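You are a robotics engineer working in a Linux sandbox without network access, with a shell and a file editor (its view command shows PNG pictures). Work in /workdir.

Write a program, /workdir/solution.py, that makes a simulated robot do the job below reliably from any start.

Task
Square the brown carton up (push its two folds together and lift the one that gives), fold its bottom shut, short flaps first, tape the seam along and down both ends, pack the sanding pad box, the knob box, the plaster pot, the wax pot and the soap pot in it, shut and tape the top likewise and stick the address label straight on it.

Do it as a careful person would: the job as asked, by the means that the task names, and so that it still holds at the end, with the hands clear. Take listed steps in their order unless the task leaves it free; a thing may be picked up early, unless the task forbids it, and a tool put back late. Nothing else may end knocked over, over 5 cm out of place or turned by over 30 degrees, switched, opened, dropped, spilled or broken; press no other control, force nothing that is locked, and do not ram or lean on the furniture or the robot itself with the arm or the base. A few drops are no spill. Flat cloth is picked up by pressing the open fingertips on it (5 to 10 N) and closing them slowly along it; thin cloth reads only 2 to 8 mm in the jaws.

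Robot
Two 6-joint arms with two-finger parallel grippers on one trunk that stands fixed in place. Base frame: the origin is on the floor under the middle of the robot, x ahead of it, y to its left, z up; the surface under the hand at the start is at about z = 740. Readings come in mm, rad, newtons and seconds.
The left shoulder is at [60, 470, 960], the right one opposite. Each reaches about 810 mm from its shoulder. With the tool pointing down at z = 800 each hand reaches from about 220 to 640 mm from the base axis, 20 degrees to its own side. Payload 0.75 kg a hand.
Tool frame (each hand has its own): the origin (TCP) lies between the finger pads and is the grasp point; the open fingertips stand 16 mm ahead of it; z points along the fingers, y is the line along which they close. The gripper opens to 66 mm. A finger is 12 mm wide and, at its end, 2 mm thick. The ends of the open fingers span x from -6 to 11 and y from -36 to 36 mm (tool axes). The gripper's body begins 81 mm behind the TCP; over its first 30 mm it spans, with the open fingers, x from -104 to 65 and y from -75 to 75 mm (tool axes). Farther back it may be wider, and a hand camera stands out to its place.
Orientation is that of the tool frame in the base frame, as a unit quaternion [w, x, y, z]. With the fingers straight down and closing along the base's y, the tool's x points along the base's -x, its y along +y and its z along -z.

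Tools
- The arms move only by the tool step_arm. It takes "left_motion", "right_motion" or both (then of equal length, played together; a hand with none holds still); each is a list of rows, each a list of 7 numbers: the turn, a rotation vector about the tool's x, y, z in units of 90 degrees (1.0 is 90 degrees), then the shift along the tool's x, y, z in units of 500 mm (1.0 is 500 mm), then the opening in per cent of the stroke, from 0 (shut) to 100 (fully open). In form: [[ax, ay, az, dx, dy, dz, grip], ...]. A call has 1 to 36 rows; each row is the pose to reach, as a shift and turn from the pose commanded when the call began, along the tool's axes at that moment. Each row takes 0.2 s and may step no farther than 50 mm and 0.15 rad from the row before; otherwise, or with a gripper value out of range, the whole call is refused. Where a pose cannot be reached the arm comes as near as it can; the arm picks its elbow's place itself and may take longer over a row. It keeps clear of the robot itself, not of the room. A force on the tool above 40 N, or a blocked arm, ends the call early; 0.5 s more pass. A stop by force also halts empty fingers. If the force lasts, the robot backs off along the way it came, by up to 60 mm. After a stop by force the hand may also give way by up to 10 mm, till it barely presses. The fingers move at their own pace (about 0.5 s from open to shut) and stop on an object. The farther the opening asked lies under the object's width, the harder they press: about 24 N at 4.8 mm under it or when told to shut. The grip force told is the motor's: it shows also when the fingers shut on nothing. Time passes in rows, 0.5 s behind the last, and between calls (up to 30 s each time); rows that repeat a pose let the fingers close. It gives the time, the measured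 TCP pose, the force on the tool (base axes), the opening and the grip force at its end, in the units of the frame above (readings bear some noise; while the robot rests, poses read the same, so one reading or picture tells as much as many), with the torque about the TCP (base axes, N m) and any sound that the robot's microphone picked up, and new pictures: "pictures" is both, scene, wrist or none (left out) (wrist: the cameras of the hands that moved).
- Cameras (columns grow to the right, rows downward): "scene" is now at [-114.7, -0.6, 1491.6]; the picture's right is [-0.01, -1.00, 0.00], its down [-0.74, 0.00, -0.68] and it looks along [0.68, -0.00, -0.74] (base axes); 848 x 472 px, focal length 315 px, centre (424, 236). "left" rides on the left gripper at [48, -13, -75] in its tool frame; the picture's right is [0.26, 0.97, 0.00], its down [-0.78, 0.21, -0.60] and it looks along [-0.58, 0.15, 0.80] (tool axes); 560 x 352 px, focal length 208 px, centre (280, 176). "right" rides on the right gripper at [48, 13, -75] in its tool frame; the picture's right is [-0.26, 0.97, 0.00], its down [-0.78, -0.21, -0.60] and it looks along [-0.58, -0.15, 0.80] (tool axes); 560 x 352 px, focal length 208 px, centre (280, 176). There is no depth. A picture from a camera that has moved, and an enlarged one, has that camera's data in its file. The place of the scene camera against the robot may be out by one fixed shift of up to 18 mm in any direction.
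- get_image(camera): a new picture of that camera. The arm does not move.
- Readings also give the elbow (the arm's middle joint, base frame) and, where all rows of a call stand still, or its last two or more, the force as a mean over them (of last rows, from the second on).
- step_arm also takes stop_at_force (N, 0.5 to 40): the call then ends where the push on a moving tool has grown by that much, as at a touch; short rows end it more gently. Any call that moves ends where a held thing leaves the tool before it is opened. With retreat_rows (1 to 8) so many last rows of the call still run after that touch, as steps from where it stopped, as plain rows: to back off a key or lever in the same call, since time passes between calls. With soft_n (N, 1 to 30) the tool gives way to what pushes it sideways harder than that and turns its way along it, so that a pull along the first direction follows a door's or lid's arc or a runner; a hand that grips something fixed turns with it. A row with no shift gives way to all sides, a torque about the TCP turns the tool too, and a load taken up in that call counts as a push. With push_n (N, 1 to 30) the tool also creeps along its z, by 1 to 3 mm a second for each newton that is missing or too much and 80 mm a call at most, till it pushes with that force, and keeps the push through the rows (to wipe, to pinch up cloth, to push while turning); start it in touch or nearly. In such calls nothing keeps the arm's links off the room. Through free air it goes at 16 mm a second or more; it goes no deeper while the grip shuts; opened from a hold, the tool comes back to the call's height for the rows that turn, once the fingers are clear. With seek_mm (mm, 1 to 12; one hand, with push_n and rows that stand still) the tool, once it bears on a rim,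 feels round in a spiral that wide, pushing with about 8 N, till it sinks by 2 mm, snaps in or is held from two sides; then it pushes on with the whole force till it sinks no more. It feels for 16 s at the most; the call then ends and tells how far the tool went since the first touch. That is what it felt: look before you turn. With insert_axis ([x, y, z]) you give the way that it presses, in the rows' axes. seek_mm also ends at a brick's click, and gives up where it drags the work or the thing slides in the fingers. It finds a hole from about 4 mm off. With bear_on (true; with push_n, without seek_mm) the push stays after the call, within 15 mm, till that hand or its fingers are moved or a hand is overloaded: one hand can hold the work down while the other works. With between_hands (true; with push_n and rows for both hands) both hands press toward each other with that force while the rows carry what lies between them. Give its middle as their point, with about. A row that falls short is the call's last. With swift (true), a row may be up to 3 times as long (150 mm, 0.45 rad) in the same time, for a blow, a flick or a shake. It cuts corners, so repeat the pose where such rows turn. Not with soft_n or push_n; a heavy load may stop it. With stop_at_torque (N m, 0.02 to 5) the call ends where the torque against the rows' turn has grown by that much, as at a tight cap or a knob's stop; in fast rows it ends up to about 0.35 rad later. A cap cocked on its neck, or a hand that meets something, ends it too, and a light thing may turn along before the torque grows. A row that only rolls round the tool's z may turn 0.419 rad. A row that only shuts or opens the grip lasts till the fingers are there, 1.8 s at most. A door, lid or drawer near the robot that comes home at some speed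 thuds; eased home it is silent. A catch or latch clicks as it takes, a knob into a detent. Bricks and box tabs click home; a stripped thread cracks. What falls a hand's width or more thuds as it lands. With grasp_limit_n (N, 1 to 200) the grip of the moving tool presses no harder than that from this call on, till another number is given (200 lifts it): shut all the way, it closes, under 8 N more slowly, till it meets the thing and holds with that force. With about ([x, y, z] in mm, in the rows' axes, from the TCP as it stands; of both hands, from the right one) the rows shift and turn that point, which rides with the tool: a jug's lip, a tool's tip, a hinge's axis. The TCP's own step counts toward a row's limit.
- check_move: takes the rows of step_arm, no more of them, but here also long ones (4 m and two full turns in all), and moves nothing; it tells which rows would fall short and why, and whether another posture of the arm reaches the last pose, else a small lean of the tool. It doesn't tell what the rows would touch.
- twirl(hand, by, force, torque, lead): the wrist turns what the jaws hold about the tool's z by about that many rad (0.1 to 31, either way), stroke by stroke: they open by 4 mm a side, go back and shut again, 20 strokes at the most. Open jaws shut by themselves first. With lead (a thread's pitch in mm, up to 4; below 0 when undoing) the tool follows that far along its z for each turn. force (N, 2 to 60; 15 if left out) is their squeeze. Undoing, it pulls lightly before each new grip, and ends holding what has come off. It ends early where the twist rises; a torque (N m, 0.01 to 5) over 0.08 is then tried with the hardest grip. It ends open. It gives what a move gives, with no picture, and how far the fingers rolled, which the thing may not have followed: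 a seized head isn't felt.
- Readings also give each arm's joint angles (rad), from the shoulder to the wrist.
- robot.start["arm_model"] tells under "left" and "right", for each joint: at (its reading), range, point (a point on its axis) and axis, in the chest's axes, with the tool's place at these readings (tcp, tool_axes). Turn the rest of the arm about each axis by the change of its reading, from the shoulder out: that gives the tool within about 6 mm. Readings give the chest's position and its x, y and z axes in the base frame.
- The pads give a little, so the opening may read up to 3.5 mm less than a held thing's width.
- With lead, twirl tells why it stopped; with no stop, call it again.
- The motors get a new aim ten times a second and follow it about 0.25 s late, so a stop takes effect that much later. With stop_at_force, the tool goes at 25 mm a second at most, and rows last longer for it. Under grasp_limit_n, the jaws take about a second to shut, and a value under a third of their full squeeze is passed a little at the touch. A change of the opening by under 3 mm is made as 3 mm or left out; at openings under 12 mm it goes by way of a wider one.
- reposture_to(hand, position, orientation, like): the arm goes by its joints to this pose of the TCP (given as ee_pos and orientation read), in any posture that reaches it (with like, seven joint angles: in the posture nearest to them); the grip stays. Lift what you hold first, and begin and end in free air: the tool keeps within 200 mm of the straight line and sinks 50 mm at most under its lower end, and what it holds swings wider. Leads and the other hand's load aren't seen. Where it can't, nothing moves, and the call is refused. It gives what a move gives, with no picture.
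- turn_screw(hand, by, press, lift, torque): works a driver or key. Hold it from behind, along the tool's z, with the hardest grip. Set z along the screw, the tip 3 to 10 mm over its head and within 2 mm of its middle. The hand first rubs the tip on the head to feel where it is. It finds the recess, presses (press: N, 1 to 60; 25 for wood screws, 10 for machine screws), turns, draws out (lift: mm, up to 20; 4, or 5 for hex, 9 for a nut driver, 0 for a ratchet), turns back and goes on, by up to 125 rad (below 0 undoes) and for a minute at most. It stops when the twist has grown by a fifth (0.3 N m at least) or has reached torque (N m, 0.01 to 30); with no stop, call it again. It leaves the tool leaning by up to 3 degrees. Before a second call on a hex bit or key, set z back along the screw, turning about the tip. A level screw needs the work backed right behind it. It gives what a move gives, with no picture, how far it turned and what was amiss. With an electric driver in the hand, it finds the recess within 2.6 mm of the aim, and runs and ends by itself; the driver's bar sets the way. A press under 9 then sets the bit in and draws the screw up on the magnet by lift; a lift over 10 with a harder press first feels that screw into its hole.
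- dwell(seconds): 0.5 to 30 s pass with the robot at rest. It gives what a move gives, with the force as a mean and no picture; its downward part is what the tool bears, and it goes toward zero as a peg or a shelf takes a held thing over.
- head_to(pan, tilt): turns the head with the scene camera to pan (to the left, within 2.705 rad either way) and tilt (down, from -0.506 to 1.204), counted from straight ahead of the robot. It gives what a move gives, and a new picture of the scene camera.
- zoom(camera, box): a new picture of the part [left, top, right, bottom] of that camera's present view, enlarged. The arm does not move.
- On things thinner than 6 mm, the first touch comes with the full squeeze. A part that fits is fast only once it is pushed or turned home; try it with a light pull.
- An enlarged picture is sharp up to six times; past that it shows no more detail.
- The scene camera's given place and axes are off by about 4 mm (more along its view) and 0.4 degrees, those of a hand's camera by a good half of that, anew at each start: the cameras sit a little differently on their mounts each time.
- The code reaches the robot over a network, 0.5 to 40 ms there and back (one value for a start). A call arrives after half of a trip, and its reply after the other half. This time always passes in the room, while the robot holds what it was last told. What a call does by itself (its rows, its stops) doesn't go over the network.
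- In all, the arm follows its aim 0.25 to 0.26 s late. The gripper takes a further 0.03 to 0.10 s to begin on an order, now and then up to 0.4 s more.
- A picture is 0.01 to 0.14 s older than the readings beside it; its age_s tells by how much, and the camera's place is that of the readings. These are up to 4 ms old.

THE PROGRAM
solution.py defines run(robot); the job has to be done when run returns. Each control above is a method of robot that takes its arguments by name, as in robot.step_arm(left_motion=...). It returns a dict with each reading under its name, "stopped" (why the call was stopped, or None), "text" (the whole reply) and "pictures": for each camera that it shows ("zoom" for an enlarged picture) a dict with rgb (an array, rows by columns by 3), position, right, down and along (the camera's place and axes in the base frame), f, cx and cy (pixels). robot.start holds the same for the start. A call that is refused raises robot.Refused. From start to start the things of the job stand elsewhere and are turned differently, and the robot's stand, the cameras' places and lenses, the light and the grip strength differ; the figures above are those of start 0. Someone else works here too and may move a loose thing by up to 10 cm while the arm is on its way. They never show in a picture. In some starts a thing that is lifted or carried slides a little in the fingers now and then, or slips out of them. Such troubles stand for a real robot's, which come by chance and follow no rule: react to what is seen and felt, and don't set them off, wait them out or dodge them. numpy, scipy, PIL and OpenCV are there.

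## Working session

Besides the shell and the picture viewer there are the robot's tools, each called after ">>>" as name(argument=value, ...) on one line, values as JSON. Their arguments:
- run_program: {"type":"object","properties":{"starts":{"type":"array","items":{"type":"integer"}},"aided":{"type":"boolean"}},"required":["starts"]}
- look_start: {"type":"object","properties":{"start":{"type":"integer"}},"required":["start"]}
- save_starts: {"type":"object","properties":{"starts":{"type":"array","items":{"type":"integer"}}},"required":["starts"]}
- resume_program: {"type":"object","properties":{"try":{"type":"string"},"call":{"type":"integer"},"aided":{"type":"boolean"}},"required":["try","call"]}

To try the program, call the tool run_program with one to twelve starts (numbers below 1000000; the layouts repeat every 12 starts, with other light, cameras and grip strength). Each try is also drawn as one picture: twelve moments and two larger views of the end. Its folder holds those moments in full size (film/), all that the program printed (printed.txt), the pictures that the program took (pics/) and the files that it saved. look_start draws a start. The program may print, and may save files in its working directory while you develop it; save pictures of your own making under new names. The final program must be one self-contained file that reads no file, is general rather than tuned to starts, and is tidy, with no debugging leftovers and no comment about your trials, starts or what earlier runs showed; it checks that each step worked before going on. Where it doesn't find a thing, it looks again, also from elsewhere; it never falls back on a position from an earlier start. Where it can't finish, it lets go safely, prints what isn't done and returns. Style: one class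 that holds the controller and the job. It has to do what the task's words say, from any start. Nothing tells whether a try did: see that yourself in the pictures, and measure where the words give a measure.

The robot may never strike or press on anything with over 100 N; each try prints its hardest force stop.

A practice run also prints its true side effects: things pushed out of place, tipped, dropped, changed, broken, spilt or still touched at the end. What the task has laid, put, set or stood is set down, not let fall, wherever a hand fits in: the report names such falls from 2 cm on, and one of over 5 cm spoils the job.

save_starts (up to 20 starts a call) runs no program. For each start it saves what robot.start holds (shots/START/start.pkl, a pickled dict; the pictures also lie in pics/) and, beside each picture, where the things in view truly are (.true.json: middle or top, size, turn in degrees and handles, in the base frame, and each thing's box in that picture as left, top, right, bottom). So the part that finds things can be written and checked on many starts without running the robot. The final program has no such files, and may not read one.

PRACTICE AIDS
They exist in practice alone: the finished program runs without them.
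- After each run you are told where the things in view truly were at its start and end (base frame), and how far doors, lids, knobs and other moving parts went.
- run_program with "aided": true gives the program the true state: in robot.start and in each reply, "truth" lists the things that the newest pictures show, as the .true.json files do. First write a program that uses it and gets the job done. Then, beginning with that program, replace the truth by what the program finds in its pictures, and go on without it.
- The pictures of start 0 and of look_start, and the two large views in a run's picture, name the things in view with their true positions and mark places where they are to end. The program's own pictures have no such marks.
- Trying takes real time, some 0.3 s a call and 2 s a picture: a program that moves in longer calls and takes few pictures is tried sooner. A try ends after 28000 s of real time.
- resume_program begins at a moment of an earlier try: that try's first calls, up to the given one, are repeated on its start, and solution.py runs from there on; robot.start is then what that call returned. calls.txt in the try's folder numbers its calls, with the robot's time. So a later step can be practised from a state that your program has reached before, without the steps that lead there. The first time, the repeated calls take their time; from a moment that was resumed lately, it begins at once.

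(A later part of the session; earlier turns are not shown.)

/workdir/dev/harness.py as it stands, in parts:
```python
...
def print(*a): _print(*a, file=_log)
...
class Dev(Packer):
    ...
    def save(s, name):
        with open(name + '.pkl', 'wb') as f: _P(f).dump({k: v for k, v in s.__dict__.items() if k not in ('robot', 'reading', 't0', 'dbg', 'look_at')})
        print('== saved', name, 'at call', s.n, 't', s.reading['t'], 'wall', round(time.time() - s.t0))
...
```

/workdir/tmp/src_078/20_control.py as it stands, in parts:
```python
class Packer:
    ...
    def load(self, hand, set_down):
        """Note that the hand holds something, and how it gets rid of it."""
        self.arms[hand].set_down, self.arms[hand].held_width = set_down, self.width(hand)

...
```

```bash
cd /workdir && for s in 100 101 102 104 106 109 110 111; do python - $s <<'E'
import sys
L=[l.split() for l in open(f'/workdir/runs/078_start{sys.argv[1]}/calls.txt') if l[0].isdigit()]
t=[float(l[1]) for l in L]; k=[l[3] for l in L]
print(sys.argv[1],' '.join(('Z' if k[i]=='zoom' else f'{t[i]-t[i-1]:.1f}') for i in range(len(L)-46,len(L))))
E
done; sed -n 175,260p src/20_control.py; tail -12 runs/077_start52/log.txt | cut -c1-220; grep -n -i "label" runs/077_start5[13]/log.txt | cut -c1-200 | tail -12
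```

```text
100 Z 5.7 6.9 1.3 0.8 0.7 0.8 Z 2.7 0.7 0.8 0.7 Z 2.2 0.8 0.7 Z 6.5 1.5 0.7 0.7 1.0 7.7 1.1 1.8 1.9 5.9 1.5 7.7 3.1 Z Z 6.6 1.4 0.7 0.7 0.8 Z 8.1 7.7 7.8 6.9 1.5 6.6 Z Z
101 0.7 1.5 0.8 0.7 Z 1.0 7.3 Z 5.7 6.9 1.1 0.8 0.7 Z 2.7 0.7 Z 6.4 1.3 0.8 0.8 0.8 7.7 1.7 1.9 1.9 6.0 1.3 7.7 3.2 Z Z 6.7 1.3 0.7 0.7 0.8 Z 8.1 7.8 7.8 6.9 1.4 6.5 Z Z
102 0.8 0.7 1.5 0.8 Z 1.0 7.4 Z 5.4 7.0 1.1 0.8 0.7 Z 2.8 0.7 Z 6.4 1.4 0.7 0.8 0.7 7.8 1.1 1.8 1.9 6.2 1.3 7.8 3.1 Z Z 6.7 1.4 0.7 0.9 0.8 Z 8.2 7.8 7.7 7.0 1.3 6.5 Z Z
104 0.7 Z 0.9 7.4 Z 5.3 7.0 1.2 0.7 0.7 0.7 Z 2.7 0.7 0.7 0.8 Z 6.4 1.3 0.7 0.7 0.7 7.7 1.6 1.7 1.9 5.9 1.4 7.7 3.1 Z Z 6.5 1.5 0.7 0.7 0.7 Z 8.1 7.7 7.7 6.9 1.3 6.5 Z Z
106 0.7 0.7 0.7 1.5 Z 1.0 7.3 Z 5.6 6.9 1.1 0.7 Z 2.7 0.8 0.8 Z 6.5 1.4 0.7 0.7 0.7 7.7 1.3 1.7 1.9 6.2 1.3 7.8 3.1 Z Z 6.6 1.3 0.7 0.7 0.7 Z 8.2 7.7 7.7 7.0 1.3 6.7 Z Z
109 0.7 Z 0.9 7.4 Z 5.4 6.9 1.1 0.7 0.7 0.7 Z 2.7 0.7 Z 2.0 Z 6.4 1.3 0.7 0.7 0.7 7.8 1.6 1.7 1.9 6.2 1.3 7.8 3.1 Z Z 6.6 1.4 0.8 0.8 0.7 Z 8.1 7.7 7.7 7.0 1.3 6.7 Z Z
110 0.7 7.7 1.2 1.7 2.0 5.9 1.3 7.8 3.1 Z 5.5 2.2 1.3 0.7 1.4 1.0 1.5 2.0 5.3 Z Z 6.6 1.4 0.9 0.7 0.8 Z 8.3 7.7 7.8 7.0 1.3 6.7 Z 5.4 2.2 1.3 0.7 0.9 1.3 0.9 1.6 1.9 5.3 Z Z
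111 0.7 1.5 0.8 Z 0.9 7.4 Z 5.4 7.1 1.1 0.7 Z 2.7 0.8 0.7 0.7 Z 6.4 1.3 0.7 0.7 0.7 7.8 1.1 1.7 1.9 6.1 1.6 7.8 3.1 Z Z 6.6 1.4 0.7 0.7 0.7 Z 8.2 7.9 7.7 7.0 1.3 6.5 Z Z
        count = 1
        for hand, q in goals.items():
            poses = [forward(hand, c) for c in np.linspace(self.arms[hand].q, q, 21)]
            for (p0, R0), (p1, R1) in zip(poses, poses[1:]):
                need = max(np.linalg.norm(p1 - p0) / 36, np.linalg.norm(rotvec(R0.T @ R1)) / 0.12)
                count = max(count, int(np.ceil(20 * need)), int(np.abs(q - self.arms[hand].q).max() / 0.15))
        paths = {hand: [Way(*forward(hand, c), grip, np.zeros(3))
                        for c in np.linspace(self.arms[hand].q, q, count + 1)[1:]] for hand, q in goals.items()}
        self.move(**paths, step=40, swing=7.5)

    def enter(self, left=None, right=None, grip=None):
        """Swing the hands to the start of their paths, after checking that they can follow them."""
        paths = {hand: path for hand, path in zip(HANDS, (left, right)) if path is not None}
        if any(ease(hand, path) < 0 for hand, path in paths.items()):
            raise Trouble('the work lies out of reach')
        self.swing_to(**{hand: inverse(hand, *lean_into_reach(hand, path[0])[:2]) for hand, path in paths.items()},
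                      grip=grip)

    def park(self, *hands):
        for hand in hands or HANDS:
            self.arms[hand].bias = np.zeros(6)
        self.swing_to(**{hand: PARKED for hand in hands or HANDS})

    @staticmethod
    def per_hand(stages):
        """A list of way points for both hands, as one path for each hand."""
        return {hand: [stage[hand] for stage in stages] for hand in stages[0]}

    def touch(self, hand, by, force=9.0):
        """Creep on until something is touched; tell whether it was."""
        try:
            self.shift(**{hand: by}, step=3, stop_at_force=force)
        except Stopped:
            return True
        return False

    def wait(self, seconds):
        self.call('dwell', seconds=seconds)

      tape S #######################################
      tape L #################
      tape R #################
== saved c13 at call 643 t 1129.9 wall 2666
== step 14 lay the label on the carton
[644] see carton (410,-42)-29.6 0.50  | true (417,-45)-30.0
[645] see label (491,-506)-3.7 0.77  | true (494,-502)-94.0
      check [-0.7  0. ] 0.52
      check [-4.  -2.7] 0.00
[662] unmoved lay_label 0.41 0.41
[665] see label (408,-71)-28.6 0.80  | true (410,-72)-119.0
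[667] see label (398,-84)-30.6 0.74  | true (400,-85)-120.0
runs/077_start51/log.txt:220:== step 15 press the label on
runs/077_start51/log.txt:222:[637] see label (400,-82)-31.7 0.74  | true (394,-81)-121.0
runs/077_start51/log.txt:223:[643] unmoved press_label 0.41 0.41
runs/077_start51/log.txt:225:[651] see label (399,-81)-31.0 0.86  | true (394,-81)-121.0
runs/077_start53/log.txt:222:== step 14 lay the label on the carton
runs/077_start53/log.txt:224:[605] see label (362,-442)-3.7 0.87  | true (358,-443)-93.0
runs/077_start53/log.txt:227:[624] unmoved lay_label 0.40 0.40
runs/077_start53/log.txt:228:[627] see label (405,-76)-29.6 0.77  | true (399,-76)-120.0
runs/077_start53/log.txt:230:== step 15 press the label on
runs/077_start53/log.txt:232:[642] see label (404,-77)-30.7 0.82  | true (398,-77)-120.0
runs/077_start53/log.txt:233:[648] unmoved press_label 0.43 0.43
runs/077_start53/log.txt:235:[656] see label (405,-76)-29.6 0.83  | true (400,-77)-120.0
```

```bash
cd /workdir && for s in 50 51 53 54 55 56 57 58 59 60 61; do echo $s $(grep "saved c1[345]" runs/077_start$s/log.txt | awk '{print $3,"t",$8,"w",$10}' | tr '\n' ' ') hov $(sed -n '/step 14/,/step 15/p' runs/077_start$s/log.txt | grep -c "see label"); done; python - <<'E'
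from PIL import Image
import glob,json,numpy as np
def second_last(d,k):
    f=sorted(glob.glob(f'runs/{d}/pics/*_zoom.png'),key=lambda p:int(p.split('/')[-1].split('_')[0]))
    return f[k]
L=[('078_start103',-1),('078_start108',-1),('078_start100',-4),('078_start101',-4),('078_start109',-4),('078_start102',-4)]
W=Image.new('RGB',(1800,1000))
for i,(d,k) in enumerate(L):
    f=second_last(d,k); print(f); W.paste(Image.open(f).crop((150,40,630,440)).resize((600,500),Image.LANCZOS),(600*(i%3),500*(i//3)))
W.save('tmp/m.png')
E
```

```text
50 c13 t 1023.7 w 2366 c14 t 1104.1 w 2555 c15 t 1153.4 w 2652 hov 3
51 c13 t 1035.6 w 2390 c14 t 1113.5 w 2571 c15 t 1163.3 w 2666 hov 2
53 c13 t 1077.9 w 2655 c14 t 1157.7 w 2846 c15 t 1207.3 w 2951 hov 2
54 c13 t 1024.7 w 2540 c14 t 1109.8 w 2853 c15 t 1159.6 w 3056 hov 3
55 c13 t 1160.2 w 2668 c14 t 1241.0 w 2951 c15 t 1290.9 w 3075 hov 2
56 c13 t 1099.4 w 2494 c14 t 1178.4 w 2676 c15 t 1228.5 w 2770 hov 2
57 c13 t 1052.2 w 2543 c14 t 1132.5 w 2734 c15 t 1182.5 w 2841 hov 2
58 c13 t 1028.8 w 2374 c14 t 1111.0 w 2672 c15 t 1161.0 w 2869 hov 2
59 c13 t 1053.0 w 2566 c14 t 1135.6 w 2772 c15 t 1228.2 w 2961 hov 3
60 c13 t 1087.4 w 2496 c14 t 1169.8 w 2690 c15 t 1240.5 w 2839 hov 3
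61 c13 t 1423.7 w 3346 c14 t 1524.7 w 3510 c15 t 1574.1 w 3596 hov 2
runs/078_start103/pics/622_zoom.png
runs/078_start108/pics/642_zoom.png
runs/078_start100/pics/605_zoom.png
runs/078_start101/pics/597_zoom.png
runs/078_start109/pics/647_zoom.png
runs/078_start102/pics/608_zoom.png
```

View /workdir/tmp/m.png

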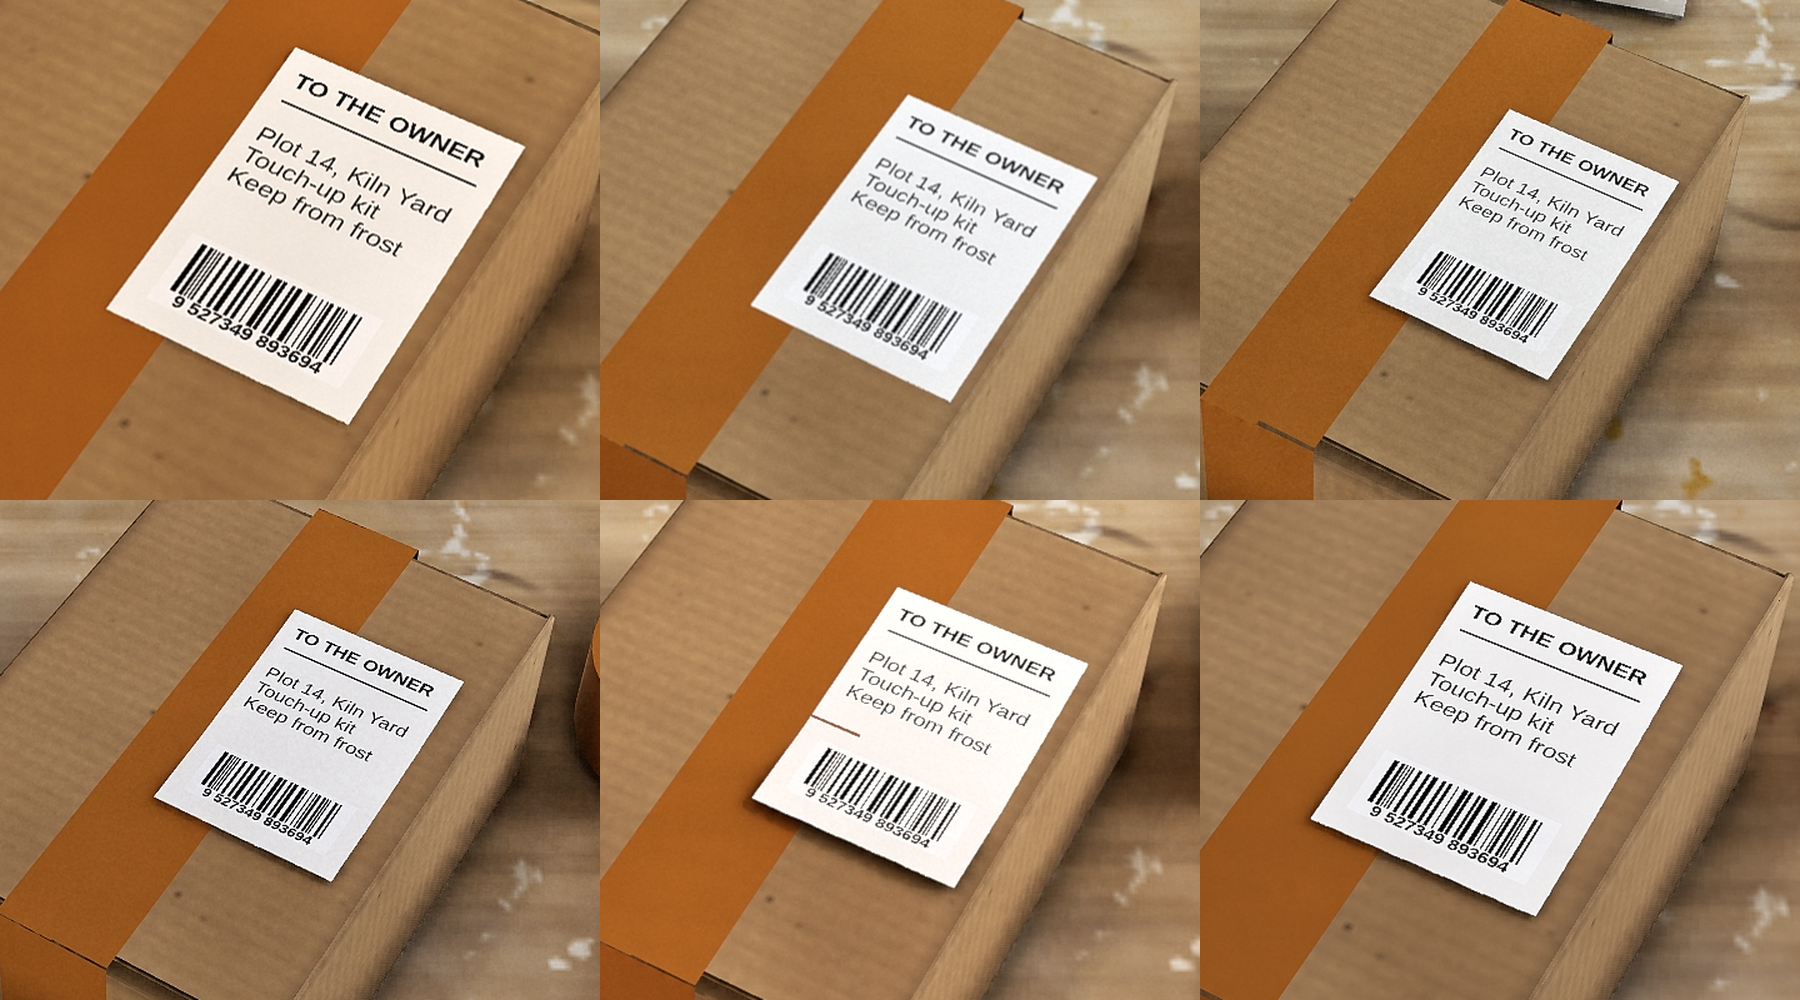

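```bash
cd /workdir && python - <<'E'
from PIL import Image, ImageDraw
import glob,json,re,numpy as np,cv2
def zooms(d): return sorted(glob.glob(f'runs/{d}/pics/*_zoom.png'),key=lambda p:int(p.split('/')[-1].split('_')[0]))
def labelpic(f):
    j=json.load(open(f[:-4]+'.json')); return j.get('f') or j.get('focal') or 0
tiles=[]
for d in ['078_start103','078_start108']+[f'078_start{s}' for s in (104,106,110,111)]+[f'077_start{s}' for s in (50,51,53,54,55,56,57,58,59,60,61)]:
    fs=zooms(d)[-14:]
    # close-ups of the label with no hand in them
    good=[]
    for f in fs:
        im=cv2.imread(f); w=(im.min(2)>170)&(np.ptp(im,axis=2)<45)
        n,lab,st,ce=cv2.connectedComponentsWithStats(cv2.morphologyEx(w.astype(np.uint8),cv2.MORPH_CLOSE,np.ones((15,15))))
        k=[i for i in range(1,n) if st[i,4]>22000 and abs(ce[i,0]-424)<90 and abs(ce[i,1]-236)<90]
        dark=(im.max(2)<45)[200:,380:700].mean()
        if k and dark<0.03 and (im[...,2].astype(int)-im[...,0]>40).mean()>0.4: good.append((f,st[k[0]]))
    if not good: print('none',d); continue
    f,s=good[0]; x,y,w,h=s[:4]
    t=Image.open(f).convert('RGB').crop((x-25,y+h-150,x+225,y+h+25)).resize((360,252),Image.LANCZOS); ImageDraw.Draw(t).text((4,4),d+' '+f.split('/')[-1],fill=(0,255,255)); tiles.append(t)
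W=Image.new('RGB',(1800,252*4))
for i,t in enumerate(tiles): W.paste(t,(360*(i%5),252*(i//5)))
W.save('tmp/m.png')
E
```

```text
(no output)
```

View /workdir/tmp/m.png

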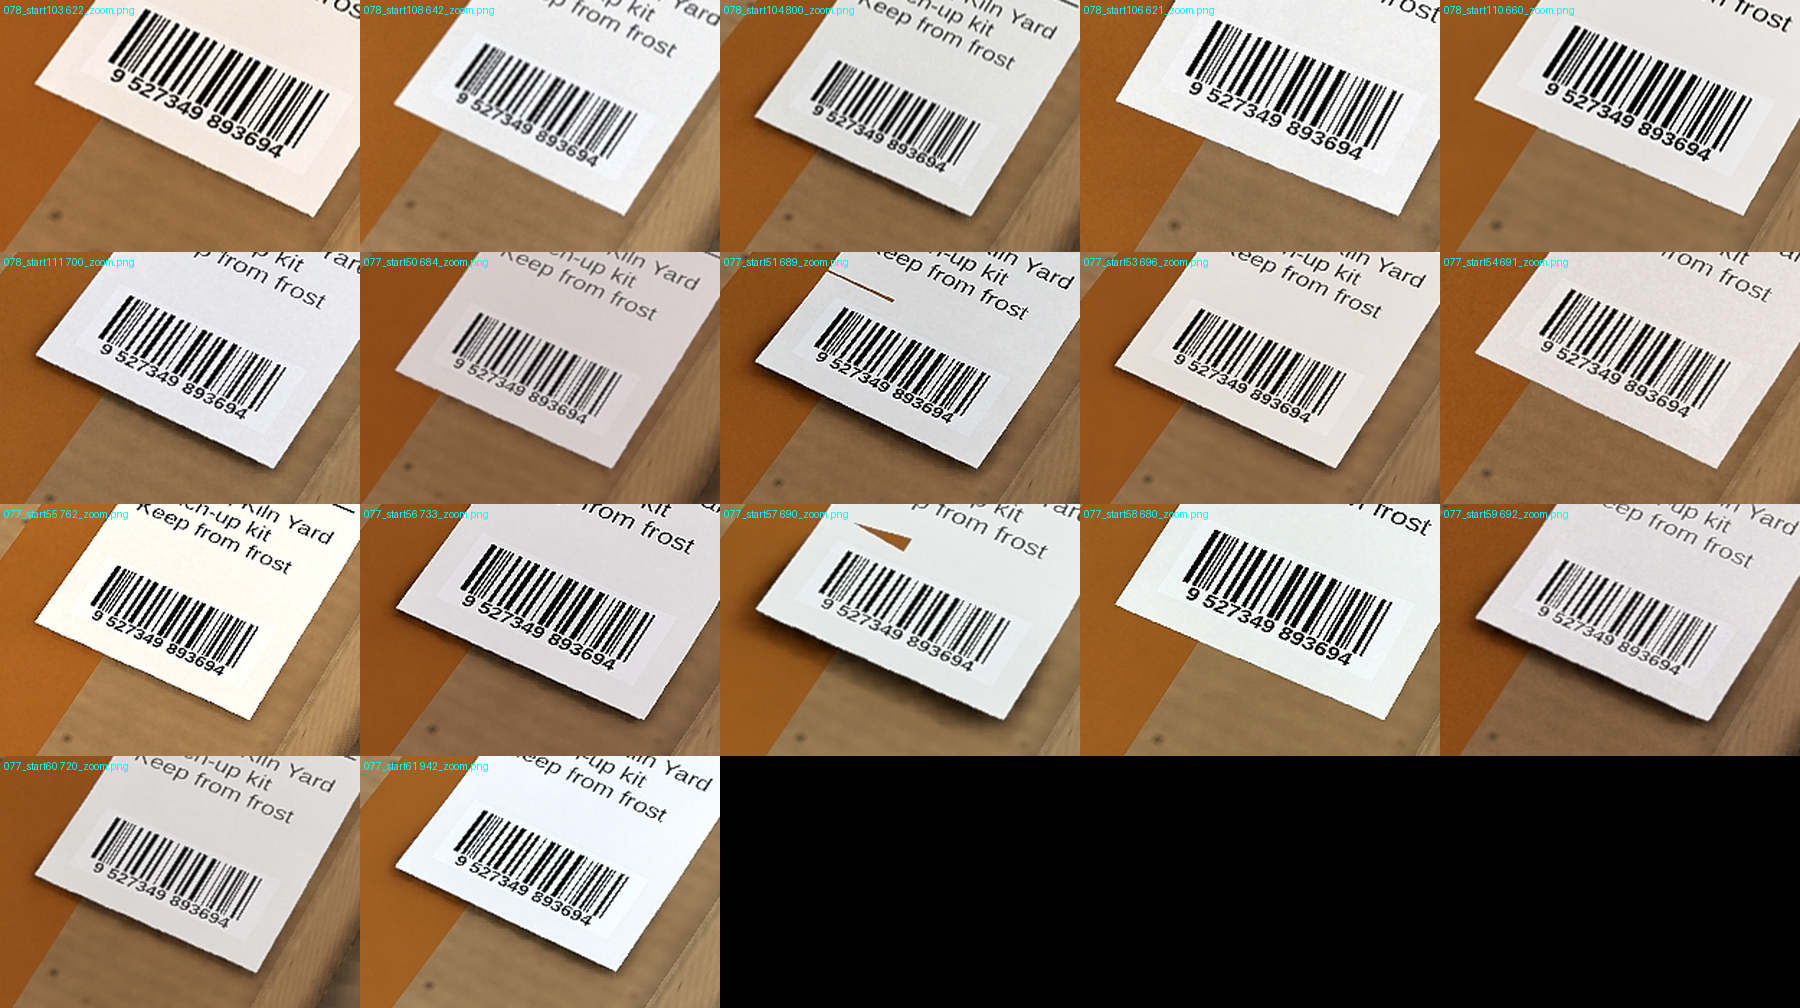

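```bash
cd /workdir && sed -n '/step 13/,$p' runs/077_start54/log.txt | cut -c1-200; cat dev/harness.py | head -120; ls runs/077_start54 | head -30
```

```text
== step 13 shut and tape the top
[475] see carton (403,-38)-37.3 0.47  | true (402,-36)-38.0
   [481] MOVED sanding pad box (459,-78,764) 143.0 -> (470,-82,764) 149.0 0
   [481] MOVED knob box (462,-81,801) 142.0 -> (473,-84,801) 148.0 0
   [481] MOVED plaster pot (424,4,774) 53.0 -> (426,-4,774) 59.0 0
   [481] MOVED wax pot (352,0,767) -8.0 -> (355,-15,767) -2.0 0
   [481] MOVED soap pot (372,-66,777) -21.0 -> (382,-79,777) -16.0 0
[485] see carton (404,-52)-33.2 0.47  | true (409,-46)-32.0
[488] unmoved shut_long_flaps 0.44 0.44
[498] see carton (406,-47)-31.5 0.47  | true (410,-45)-32.0
      gap seen False
[500] see tape gun (453,-303)-2.4 0.64  | true (455,-299)-2.0
      check [-0.7  0. ] 0.80
[518] draw_tape:20 | r(173,-4,124) e(0,-2,-7)1d F(-3,-1,-4) w22 || (455,29,792)-32/90 bb90 bt90 ft90 lb90 lt90 lw90 ROL(166,6,121)
[520] draw_tape:24 | r(175,-1,91) e(1,-2,-5)1d F(2,1,-1) w22 || (455,29,792)-32/90 bb90 bt90 ft90 lb90 lt90 lw90 ROL(166,9,88)
[523] held 48.3 (46,-18,38) 0.77 | true 48.8 (43,-12,38)
[524] draw_tape:24 | r(160,-2,66) e(-2,2,-10)1d F(11,6,-4) w22 || (455,29,792)-32/90 bb90 bt90 ft90 lb90 lt90 lw90 ROL(151,1,67)
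[527] held 48.3 (46,-18,37) 0.77 | true 48.7 (43,-12,38)
[528] draw_tape:29 | r(145,-3,44) e(-2,1,-9)1d F(11,6,-4) w22 || (455,29,792)-32/90 bb90 bt90 ft90 lb90 lt90 lw90 ROL(137,1,45)
   [533] !! heard: rip
[533] draw_tape:32 | r(126,4,56) e(-3,5,2)1d F(8,1,-5) w23 || (455,29,792)-32/90 bb90 bt90 ft90 lb90 lt90 lw90 ROL(135,8,54)
   [535] !! heard: rip, rip
[535] draw_tape:33 | r(122,1,98) e(-6,7,-0)1d F(5,-1,-8) w23 || (455,29,792)-32/90 bb90 bt90 ft90 lb90 lt90 lw90 ROL(137,3,95)
[537] see carton (408,-45)-32.1 0.46  | true (410,-45)-32.0
[538] draw_tape:39 | r(118,-6,119) e(2,-2,1)1d F(7,6,0) w22 || (455,29,792)-32/90 bb90 bt90 ft90 lb90 lt90 lw90 ROL(110,-3,116)
   [540] !! heard: rip, rip
[540] draw_tape:40 | r(93,-3,117) e(2,-3,-0)1d F(-1,-3,3) w22 ROL(89,-1,116)
   [542] !! heard: rip
[542] draw_tape:41 | r(58,-2,117) e(2,-4,-0)1d F(-1,-7,0) w22 ROL(53,0,115)
[544] draw_tape:42 | l(-12,66,126) e(-2,1,-4)1d F(-6,4,1) w0 || (455,29,792)-32/90 bt90 fb90 ft90 lb90 lt90 lw90 rt90
[546] draw_tape:44 | l(-10,67,110) e(3,4,5)2d F(-2,7,20) w0 || (455,29,792)-32/90 bt90 fb90 ft90 lb90 lt90 lw90 rt90
   [548] !! heard: rip, rip
[548] draw_tape:45 | r(-25,-1,117) e(2,-3,-1)1d F(0,-6,2) w22 || (455,29,792)-32/90 bb90 bt90 fb90 ft90 lb90 lt90 lw90 ROL(-28,0,116)
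   [550] !! heard: rip, rip
[550] draw_tape:46 | r(-100,1,115) e(4,-1,-3)1d F(1,-8,2) w22 ROL(-101,1,116)
[552] draw_tape:48 | r(-165,-4,100) e(-2,-0,-15)2d F(3,-12,-5) w22 ROL(-171,-4,95)
[554] draw_tape:50 | r(-150,13,104) e(7,3,4)3d F(2,-14,-3) w22 || (455,29,792)-32/90 bt90 fb90 ft90 lb90 lt90 lw90 rt90 ROL(-155,14,100)
[556] draw_tape:50 | r(-144,5,96) e(6,4,5)3d F(2,-9,-4) w22 || (455,29,792)-32/90 bt90 fb90 ft90 lb90 lt90 lw90 rt90 ROL(-150,5,90)
   [558] !! heard: rip
[558] draw_tape:52 | r(-125,3,93) e(9,5,2)4d F(-7,15,-7) w22 || (455,29,792)-32/90 bt90 fb90 ft90 lb90 lt90 lw90 rt90 ROL(-136,0,78)
[560] draw_tape:52 | r(-123,1,85) e(11,4,7)4d F(-3,-1,-2) w23 || (455,28,792)-32/90 bt90 fb90 ft90 lb90 lt90 lw90 rt90 ROL(-135,-3,68)
   [562] !! heard: rip, snap, rip
[562] draw_tape:52 | r(-119,-0,66) e(13,3,2)4d F(-7,14,-8) w24 || (456,28,792)-32/90 bt90 fb90 ft90 lb90 lt90 lw90 rt90 ROL(-136,-3,43)
[564] draw_tape:52 | r(-118,1,56) e(13,3,3)4d F(-6,13,-7) w24 || (456,28,792)-32/90 bt90 fb90 ft90 lb90 lt90 lw90 rt90 ROL(-136,-2,34)
   [566] !! heard: rip
[566] draw_tape:53 | r(-113,1,58) e(18,2,3)4d F(-7,15,-7) w24 || (456,28,792)-32/90 bt90 fb90 ft90 lb90 lt90 lw90 rt90 ROL(-138,-15,27)
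[568] draw_tape:54 | r(-114,1,60) e(12,2,8)4d F(-2,10,-4) w24 || (456,28,792)-32/90 bt90 fb90 ft90 lb90 lt90 lw90 rt90 ROL(-152,-14,45)
   [570] !! heard: snap
[570] draw_tape:55 | r(-190,-11,105) e(3,0,-2)2d F(-1,1,-8) w24 || (456,28,792)-32/90 bt90 fb90 ft90 lb90 lt90 lw90 rt90 ROL(-221,-16,99)
[572] draw_tape:57 | l(-11,92,138) e(0,2,-7)1d F(-1,-0,-4) w0 | r(-180,2,149) e(3,-1,-1)2d F(-1,0,-7) w23 ROL(-211,-3,146)
[574] draw_tape:58 | l(-106,208,205) e(1,0,-1)0d F(6,-2,-0) w0
[577] draw_tape:60 | r(155,-2,160) e(1,-5,5)1d F(-10,-6,-8) w23 || (456,29,792)-31/90 bt90 ft90 lt90 rt90 ROL(130,-3,160)
[588] see carton (416,-50)-31.8 0.51  | true (410,-45)-31.0
      tape S #######################################
      tape L #################
      tape R #################
== saved c13 at call 593 t 1024.7 wall 2540
== step 14 lay the label on the carton
[594] see carton (409,-48)-31.5 0.50  | true (410,-45)-31.0
[595] see label (437,-451)-0.7 0.84  | true (439,-445)-90.0
      check [0.7 0. ] 0.60
      check [-4.  -2.7] 0.00
[614] unmoved lay_label 0.39 0.39
[619] see label (399,-81)-28.5 0.83  | true (397,-77)-118.0
[623] see label (397,-91)-31.5 0.80  | true (396,-87)-122.0
== saved c14 at call 636 t 1109.8 wall 2853
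== step 15 press the label on
[637] see carton (408,-51)-30.1 0.51  | true (409,-46)-31.0
[638] see label (395,-91)-32.1 0.71  | true (394,-88)-121.0
[644] unmoved press_label 0.43 0.43
[651] see carton (407,-48)-32.7 0.52  | true (408,-44)-32.0
[652] see label (395,-88)-32.0 0.78  | true (394,-85)-122.0
== saved c15 at call 652 t 1159.6 wall 3056

# ======================= dev harness =======================
import json, pickle, time, os, sys, glob
from PIL import Image
np.set_printoptions(precision=1, suppress=True, linewidth=200)
_log = open('log.txt', 'w', buffering=1)
_print = print; DRY = False; OBST = {}
def print(*a): _print(*a, file=_log)
class _P(pickle.Pickler):
    def persistent_id(s, o): return (type(o).__name__, tuple(o)) if isinstance(o, tuple) and hasattr(o, '_fields') else None
class _U(pickle.Unpickler):
    def persistent_load(s, i): return globals()[i[0]](*i[1])
def _f(v): return '(' + ','.join(f'{x:.0f}' for x in v) + ')'
def _caller():
    f = sys._getframe(2); skip = ('call', 'play', 'move', 'shift', 'touch', 'roll', 'fit', 'found', '<lambda>', '<genexpr>', '<listcomp>', '<dictcomp>', 'find')
    while f.f_code.co_name in skip: f = f.f_back
    return f.f_code.co_name, f.f_lineno - f.f_code.co_firstlineno
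class Dev(Packer):
    TRACE = ('fold_short_flaps', 'draw_tape')
    def __init__(s, robot, load=None, stop=99):
        s.n = 0; s.truth = {}; s.t0 = time.time(); s.done = 0
        Packer.__init__(s, robot); s.note(robot.start)
        if load: s.__dict__.update(_U(open('/workdir/runs/' + load + '.pkl', 'rb')).load())
        for h in HANDS: s.unload(h)
        s.stop = stop; s.count = 0
    def note(s, o):
        for t in o.get('truth') or []:
            s.truth[t['name']] = t; n = t['name']
            if 'centre' in t and ('carton' not in n or n == 'brown carton'):
                old = s.__dict__.setdefault('was', {}).get(n); s.was[n] = t
                step = s.__dict__.get('stepname', '')
                mine = n in step or (n == 'brown carton' and step[:3] in ('squ', 'sta', 'tur')) or ('gun' in n and 'tape' in step) or ('label' in n and 'label' in step)
                if old and not mine and (np.linalg.norm(vec(*t['centre']) - old['centre']) > (12 if 'carton' in n else 5) or abs(t.get('tilt', 0) - old.get('tilt', 0)) > 8):
                    print(f'   [{s.n}] MOVED', n, _f(old['centre']), old.get('yaw'), '->', _f(t['centre']), t.get('yaw'), t.get('tilt'))
    def call(s, control, **k):
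        o = Packer.call(s, control, **k); s.n += 1; s.note(o)
        if o.get('stopped'): print(f'   [{s.n}] STOPPED', o['stopped'][:200])
        if control in ('step_arm', 'dwell'):
            for l in o['text'].split('\n'):
                if l.strip() and not l.lower().startswith(('t:', 'stop', 'left_', 'right_', 'chest', 'head', 'left joints', 'right joints')): print(f'   [{s.n}] !!', l[:200])
        return o
    def save(s, name):
        with open(name + '.pkl', 'wb') as f: _P(f).dump({k: v for k, v in s.__dict__.items() if k not in ('robot', 'reading', 't0', 'dbg', 'look_at')})
        print('== saved', name, 'at call', s.n, 't', s.reading['t'], 'wall', round(time.time() - s.t0))
    def attempt(s, name, *a):
        s.count += 1
        if s.count <= s.done or s.count > s.stop: return True
        print('== step', s.count, name); s.stepname = name; ok = Packer.attempt(s, name, *a)
        if ok: s.done = s.count; s.save(f'c{s.count}')
        else: print('== FAILED', name); s.trace('fail', 0, HANDS)
        return ok
    def withdraw(s):
        s.fails = getattr(s, 'fails', 0) + 1
        if s.fails > getattr(s, 'maxfail', 99): raise KeyboardInterrupt
        s.trace('withdraw', 0, HANDS); Packer.withdraw(s); s.trace('withdraw', 1, HANDS)
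    def keep(s, view, name):
        Image.fromarray(view.rgb).save(name + '.png'); pickle.dump((tuple(view._replace(rgb=None)), s.truth), open(name + '.view', 'wb')); return view
    def search(s, name, centre, size, find, hand=None):
        def traced(view):
            s.keep(view, f'{s.n:03}_see'); s.scores = []; r = find(view)
            o = r if isinstance(r, dict) else {0: r if isinstance(r, Way) or r is None else r[0]}
            print(f'[{s.n}] see {name}', ' '.join('None' if w is None else f'{_f(w.p[:2])}{azimuth_of(w.R[:, 0]):.1f}' for w in o.values()), f'{max(s.scores):.2f}', r[1] if type(r) is tuple else '', '| true', s.true_of(name)); return r
        return Packer.search(s, name, centre, size, traced, hand)
    def fit(s, *a, **k):
        r = Packer.fit(s, *a, **k); s.__dict__.setdefault('scores', []).append(r[1]); f = _caller()[0]
        if f in ('fit_good', 'gun_below', 'find_label') and a[3] in (5, 14): s.keep(a[0], f'{s.n:03}_chk{len(s.scores) % 2}'); print(f'      check {(r[0].p - a[2].p)[:2]} {r[1]:.2f}')
        return r
    def tape_seen(s, view, carton, track):
        T = np.array(track); k = 'S' if len(T) > 9 else 'L' if T[0, 0] < 0 else 'R'
        if k != 'S': s.keep(view, f'{s.n:03}_tape{k}'); T = T[:1] + np.outer(np.arange(6, -60, -4), Z)
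        print('      tape', k, ''.join('#' if b else '.' for b in Packer.tape_seen(view, carton, T))); return Packer.tape_seen(view, carton, track)
    def gap_seen(s, rim):
        r = Packer.gap_seen(s, rim); print('      gap seen', r); return r
    def check_carton_unmoved(s):
        s.scores = []; old = s.look_at; s.look_at = lambda *a: s.keep(old(*a), f'{s.n:03}_unm')
        try: Packer.check_carton_unmoved(s)
        finally: del s.look_at; print(f'[{s.n}] unmoved {_caller()[0]}', ' '.join(f'{x:.2f}' for x in s.scores))
    def resemblance(s, *a):
        r = Packer.resemblance(s, *a); print(f'[{s.n}] resemblance {r:.2f}'); return r
    def see_gun_in_hand(s):
        s.scores = []; old = s.look_at; s.look_at = lambda *a: s.keep(old(*a), f'{s.n:03}_held')
        try: Packer.see_gun_in_hand(s)
        finally:
            del s.look_at; p, R = s.pose('right'); pickle.dump((p, R), open(f'{s.n:03}_held.pose', 'wb')); g = s.truth.get('red tape gun'); h = s.held
            t = f"[{s.n}] held {np.degrees(np.arctan2(h.R[2, 0], h.R[0, 0])):.1f} {_f(h.p)} {s.scores[-1]:.2f}"
            if g: G, H = (vec(*g['centre']) - p) @ R, (vec(*g['handles'][0]) - p) @ R; t += f" | true {np.degrees(np.arctan2((G - H)[2], (G - H)[0])):.1f} {_f(G)}"
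            print(t)
    def true_of(s, name):
        t = s.truth
        if name in ('carton', 'opened carton'):
            for a, b in (('brown carton left wall', 'brown carton right wall'), ('brown carton', 'brown carton back wall')):
                if a in t and b in t: return _f((vec(*t[a]['centre']) + t[b]['centre'])[:2] / 2) + str(t['brown carton']['yaw'])
            if 'brown carton' in t and name == 'carton':
                c = t['brown carton']; return _f(vec(*c['centre'][:2]) + (1 if c['centre'][2] > 850 else -1) * 86.75 * turn(Z, c['yaw'])[:2, 1]) + str(c['yaw'])
        k = {'flat carton': 'brown carton', 'tape gun': 'red tape gun', 'label': 'address label'}.get(name, name)
        return _f(t[k]['centre'][:2]) + str(t[k]['yaw']) if k in t else '?'
    def move(s, left=None, right=None, **k):
        f, line = _caller()
        try: Packer.move(s, left, right, **k)
        finally:
            if f in s.TRACE and not DRY: s.trace(f, line, [h for h, w in zip(HANDS, (left, right)) if w is not None])
    def trace(s, f, line, hands):
        t = f'[{s.n}] {f}:{line}'
        for h in hands:
            p, R = s.pose(h); a = s.arms[h]; c = p + R @ a.contact if a.contact.any() else s.point(h)
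            if s.carton is not None and f in ('withdraw', 'fold_short_flaps', 'shut_long_flaps', 'spread_long_flaps', 'draw_tape', 'pack', 'lay_label', 'press_label', 'lower_into_carton'): c = (c - s.carton.p) @ s.carton.R
            t += f' | {h[0]}{_f(c)} e{_f(p - a.way.p)}{np.degrees(np.linalg.norm(rotvec(R @ a.way.R.T))):.0f}d F{_f(s.reading[h + "_ft_force"])} w{s.width(h):.0f}'
        if not hasattr(s, 'overview'): return print(t)
        s.truth = {k: v for k, v in s.truth.items() if 'carton' not in k}
        centre, size = ((430, 0, 850), (330, 520, 250))
        if f in ('take_gun', 'put_gun_back', 'take_label'): centre, size = (420, -320, 850), (330, 420, 250)
        if f == 'pack': centre, size = (450, 180, 850), (330, 700, 250)
        v = s.look_at(vec(*centre), size); Image.fromarray(v.rgb).save(f'{s.n:03}_{f[:5]}{line}.jpg', quality=88); T = s.truth
        c = T.get('brown carton')
        if c and f not in ('take_gun', 'put_gun_back', 'take_label', 'pack'):
            t += f" || {_f(c['centre'])}{c['yaw']:.0f}/{c['tilt']} " + ' '.join(''.join(w[0] for w in k.split()[2:4]) + str(round(v['now'], 1 if abs(v['now']) < 4 else None)) for k, v in sorted(T.items()) if 'now' in v and (abs(v['now']) > 0.7) and not (k.endswith('wall') and 'left' not in k))
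        if f in ('take_gun', 'put_gun_back', 'draw_tape') and 'red tape gun' in T and 'right' in hands:
            g = T['red tape gun']; p, R = s.pose('right'); G, H = vec(*g['centre']), vec(*g['handles'][0])
            if f == 'draw_tape' and s.carton is not None:
                d = unit(G - H); c = R @ s.held.R[:, 2]; c = unit(c - d * (c @ d)); a = turn(c, -11.25) @ d
039_see.png
039_see.view
040_see.png
040_see.view
041_see.png
041_see.view
045_unm.png
045_unm.view
052_see.png
052_see.view
058_unm.png
058_unm.view
084_see.png
084_see.view
086_see.png
086_see.view
089_unm.png
089_unm.view
107_see.png
107_see.view
109_unm.png
109_unm.view
117_fold_26.jpg
121_fold_28.jpg
123_fold_29.jpg
125_fold_30.jpg
127_fold_31.jpg
129_fold_32.jpg
132_fold_34.jpg
134_fold_35.jpg
```

```bash
cd /workdir && for s in 52 54 58 55 50 53 60 61 56 59 51 57; do echo $s $(sed -n '/step 13/,$p' runs/077_start$s/log.txt | grep "draw_tape:44" | tail -1 | cut -d'|' -f2) / $(sed -n '/step 12/,/step 13/p' runs/077_start$s/log.txt | grep "fold_short_flaps:3[01]" | tail -1 | cut -d'|' -f2,3) / $(sed -n '/step 14/,/step 15/p' runs/077_start$s/log.txt | grep "see label" | tail -n +2 | awk '{print $4,$8}' | tr '\n' ' '); done; python - <<'E'
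import json,glob
for s in (52,54,58,55,50,53,60,61,56,59,51,57):
    import pickle
    fs=sorted(glob.glob(f'/workdir/runs/077_start{s}/*_see.view'))[-7:]
    out=[]
    for f in fs:
        v,t=pickle.load(open(f,'rb')); l=t.get('address label')
        if l and l['centre'][1]>-200: out.append((f.split('/')[-1][:3],l['centre'][2],l.get('tilt'),l.get('size')))
    print(s,out)
E
```

```text
52 l(-11,67,110) e(2,5,5)1d F(-6,10,19) w0 / l(-138,-59,141) e(2,3,0)1d F(1,-5,-1) w66 | / (408,-71)-28.6 (410,-72)-119.0 (398,-84)-30.6 (400,-85)-120.0
54 l(-10,67,110) e(3,4,5)2d F(-2,7,20) w0 / l(-134,-61,141) e(4,-1,1)1d F(2,-6,-3) w66 | / (399,-81)-28.5 (397,-77)-118.0 (397,-91)-31.5 (396,-87)-122.0
58 l(-10,68,110) e(2,5,4)1d F(-8,12,22) w0 / l(-133,-61,140) e(5,-2,-1)1d F(2,-5,-4) w66 | / (396,-81)-27.7 (396,-78)-117.0
55 l(-11,66,109) e(1,4,4)1d F(-6,10,16) w0 / l(-137,-63,140) e(1,-0,0)0d F(1,-5,-3) w66 | / (402,-83)-29.7 (398,-79)-120.0
50 l(-11,67,110) e(2,5,4)1d F(-4,8,22) w0 / l(-135,-61,141) e(4,-0,1)1d F(2,-6,-3) w66 | / (407,-76)-31.0 (408,-72)-120.0 (396,-82)-31.0 (397,-78)-120.0
53 l(-11,67,110) e(2,5,4)1d F(-7,10,20) w0 / l(-136,-61,140) e(2,0,-0)1d F(2,-6,-3) w66 | / (405,-76)-29.6 (399,-76)-120.0
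60 l(-9,66,109) e(3,3,4)1d F(-5,8,19) w0 / l(-138,-61,141) e(1,2,1)0d F(2,-6,-3) w66 | / (399,-78)-27.0 (398,-82)-117.0 (392,-85)-29.1 (391,-89)-119.0
61 l(-9,65,110) e(2,3,4)1d F(-4,8,18) w0 / l(-137,-58,140) e(3,3,-0)1d F(2,-5,-3) w66 | / (401,-81)-30.7 (400,-80)-120.0
56 l(-8,66,110) e(4,3,5)1d F(-5,8,18) w0 / l(-133,-62,142) e(4,-2,2)1d F(2,-6,-3) w66 | / (400,-78)-29.0 (397,-78)-120.0
59 l(-12,67,110) e(1,5,5)1d F(-5,9,17) w0 / l(-136,-61,140) e(2,0,0)0d F(2,-5,-4) w66 | / (400,-75)-27.7 (402,-72)-118.0 (394,-83)-29.8 (398,-82)-119.0
51 l(-9,68,109) e(4,4,3)1d F(-2,7,19) w0 / l(-137,-61,143) e(2,1,2)0d F(2,-6,-3) w66 | / (399,-80)-29.9 (394,-80)-120.0
57 l(-10,66,109) e(2,3,4)1d F(-4,6,18) w0 / l(-136,-61,138) e(2,1,-2)1d F(1,-6,-3) w66 | / (396,-80)-27.3 (393,-84)-119.0
52 [('665', 851.0, 6, [76.0, 114.0, 0.0]), ('667', 850.0, 5, [76.0, 114.0, 0.0])]
54 [('619', 851.0, 6, [76.0, 114.0, 0.0]), ('623', 850.0, 4, [76.0, 114.0, 0.0]), ('637', 845.0, 0, [76.0, 114.0, 0.0]), ('638', 845.0, 0, [76.0, 114.0, 0.0]), ('651', 845.0, 0, [76.0, 114.0, 0.0]), ('652', 845.0, 0, [76.0, 114.0, 0.0])]
58 [('613', 851.0, 7, [76.0, 114.0, 0.0]), ('627', 845.0, 0, [76.0, 114.0, 0.0]), ('628', 845.0, 0, [76.0, 114.0, 0.0]), ('641', 845.0, 0, [76.0, 114.0, 0.0]), ('642', 845.0, 0, [76.0, 114.0, 0.0])]
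55 [('692', 851.0, 6, [76.0, 114.0, 0.0]), ('706', 846.0, 0, [76.0, 114.0, 0.0]), ('707', 846.0, 0, [76.0, 114.0, 0.0]), ('720', 845.0, 0, [76.0, 114.0, 0.0]), ('721', 845.0, 0, [76.0, 114.0, 0.0])]
50 [('615', 851.0, 6, [76.0, 114.0, 0.0]), ('617', 851.0, 6, [76.0, 114.0, 0.0]), ('631', 845.0, 0, [76.0, 114.0, 0.0]), ('632', 845.0, 0, [76.0, 114.0, 0.0]), ('645', 845.0, 0, [76.0, 114.0, 0.0]), ('646', 845.0, 0, [76.0, 114.0, 0.0])]
53 [('627', 851.0, 7, [76.0, 114.0, 0.0]), ('641', 846.0, 0, [76.0, 114.0, 0.0]), ('642', 846.0, 0, [76.0, 114.0, 0.0]), ('655', 845.0, 0, [76.0, 114.0, 0.0]), ('656', 845.0, 0, [76.0, 114.0, 0.0])]
60 [('650', 851.0, 7, [76.0, 114.0, 0.0]), ('652', 851.0, 6, [76.0, 114.0, 0.0]), ('666', 846.0, 0, [76.0, 114.0, 0.0]), ('667', 846.0, 0, [76.0, 114.0, 0.0]), ('680', 845.0, 0, [76.0, 114.0, 0.0]), ('690', 845.0, 0, [76.0, 114.0, 0.0]), ('691', 845.0, 0, [76.0, 114.0, 0.0])]
61 [('869', 851.0, 6, [76.0, 114.0, 0.0]), ('883', 846.0, 0, [76.0, 114.0, 0.0]), ('884', 846.0, 0, [76.0, 114.0, 0.0]), ('897', 845.0, 0, [76.0, 114.0, 0.0]), ('898', 845.0, 0, [76.0, 114.0, 0.0])]
56 [('664', 852.0, 9, [76.0, 114.0, 0.0]), ('678', 846.0, 0, [76.0, 114.0, 0.0]), ('679', 846.0, 0, [76.0, 114.0, 0.0]), ('692', 845.0, 0, [76.0, 114.0, 0.0]), ('693', 845.0, 0, [76.0, 114.0, 0.0])]
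59 [('624', 850.0, 4, [76.0, 114.0, 0.0]), ('638', 847.0, 0, [76.0, 114.0, 0.0]), ('639', 847.0, 0, [76.0, 114.0, 0.0]), ('652', 845.0, 0, [76.0, 114.0, 0.0]), ('663', 845.0, 0, [76.0, 114.0, 0.0]), ('674', 845.0, 0, [76.0, 114.0, 0.0]), ('675', 845.0, 0, [76.0, 114.0, 0.0])]
51 [('622', 851.0, 6, [76.0, 114.0, 0.0]), ('636', 847.0, 0, [76.0, 114.0, 0.0]), ('637', 847.0, 0, [76.0, 114.0, 0.0]), ('650', 845.0, 0, [76.0, 114.0, 0.0]), ('651', 845.0, 0, [76.0, 114.0, 0.0])]
57 [('623', 851.0, 6, [76.0, 114.0, 0.0]), ('637', 847.0, 0, [76.0, 114.0, 0.0]), ('638', 847.0, 0, [76.0, 114.0, 0.0]), ('651', 845.0, 0, [76.0, 114.0, 0.0]), ('652', 845.0, 0, [76.0, 114.0, 0.0])]
```

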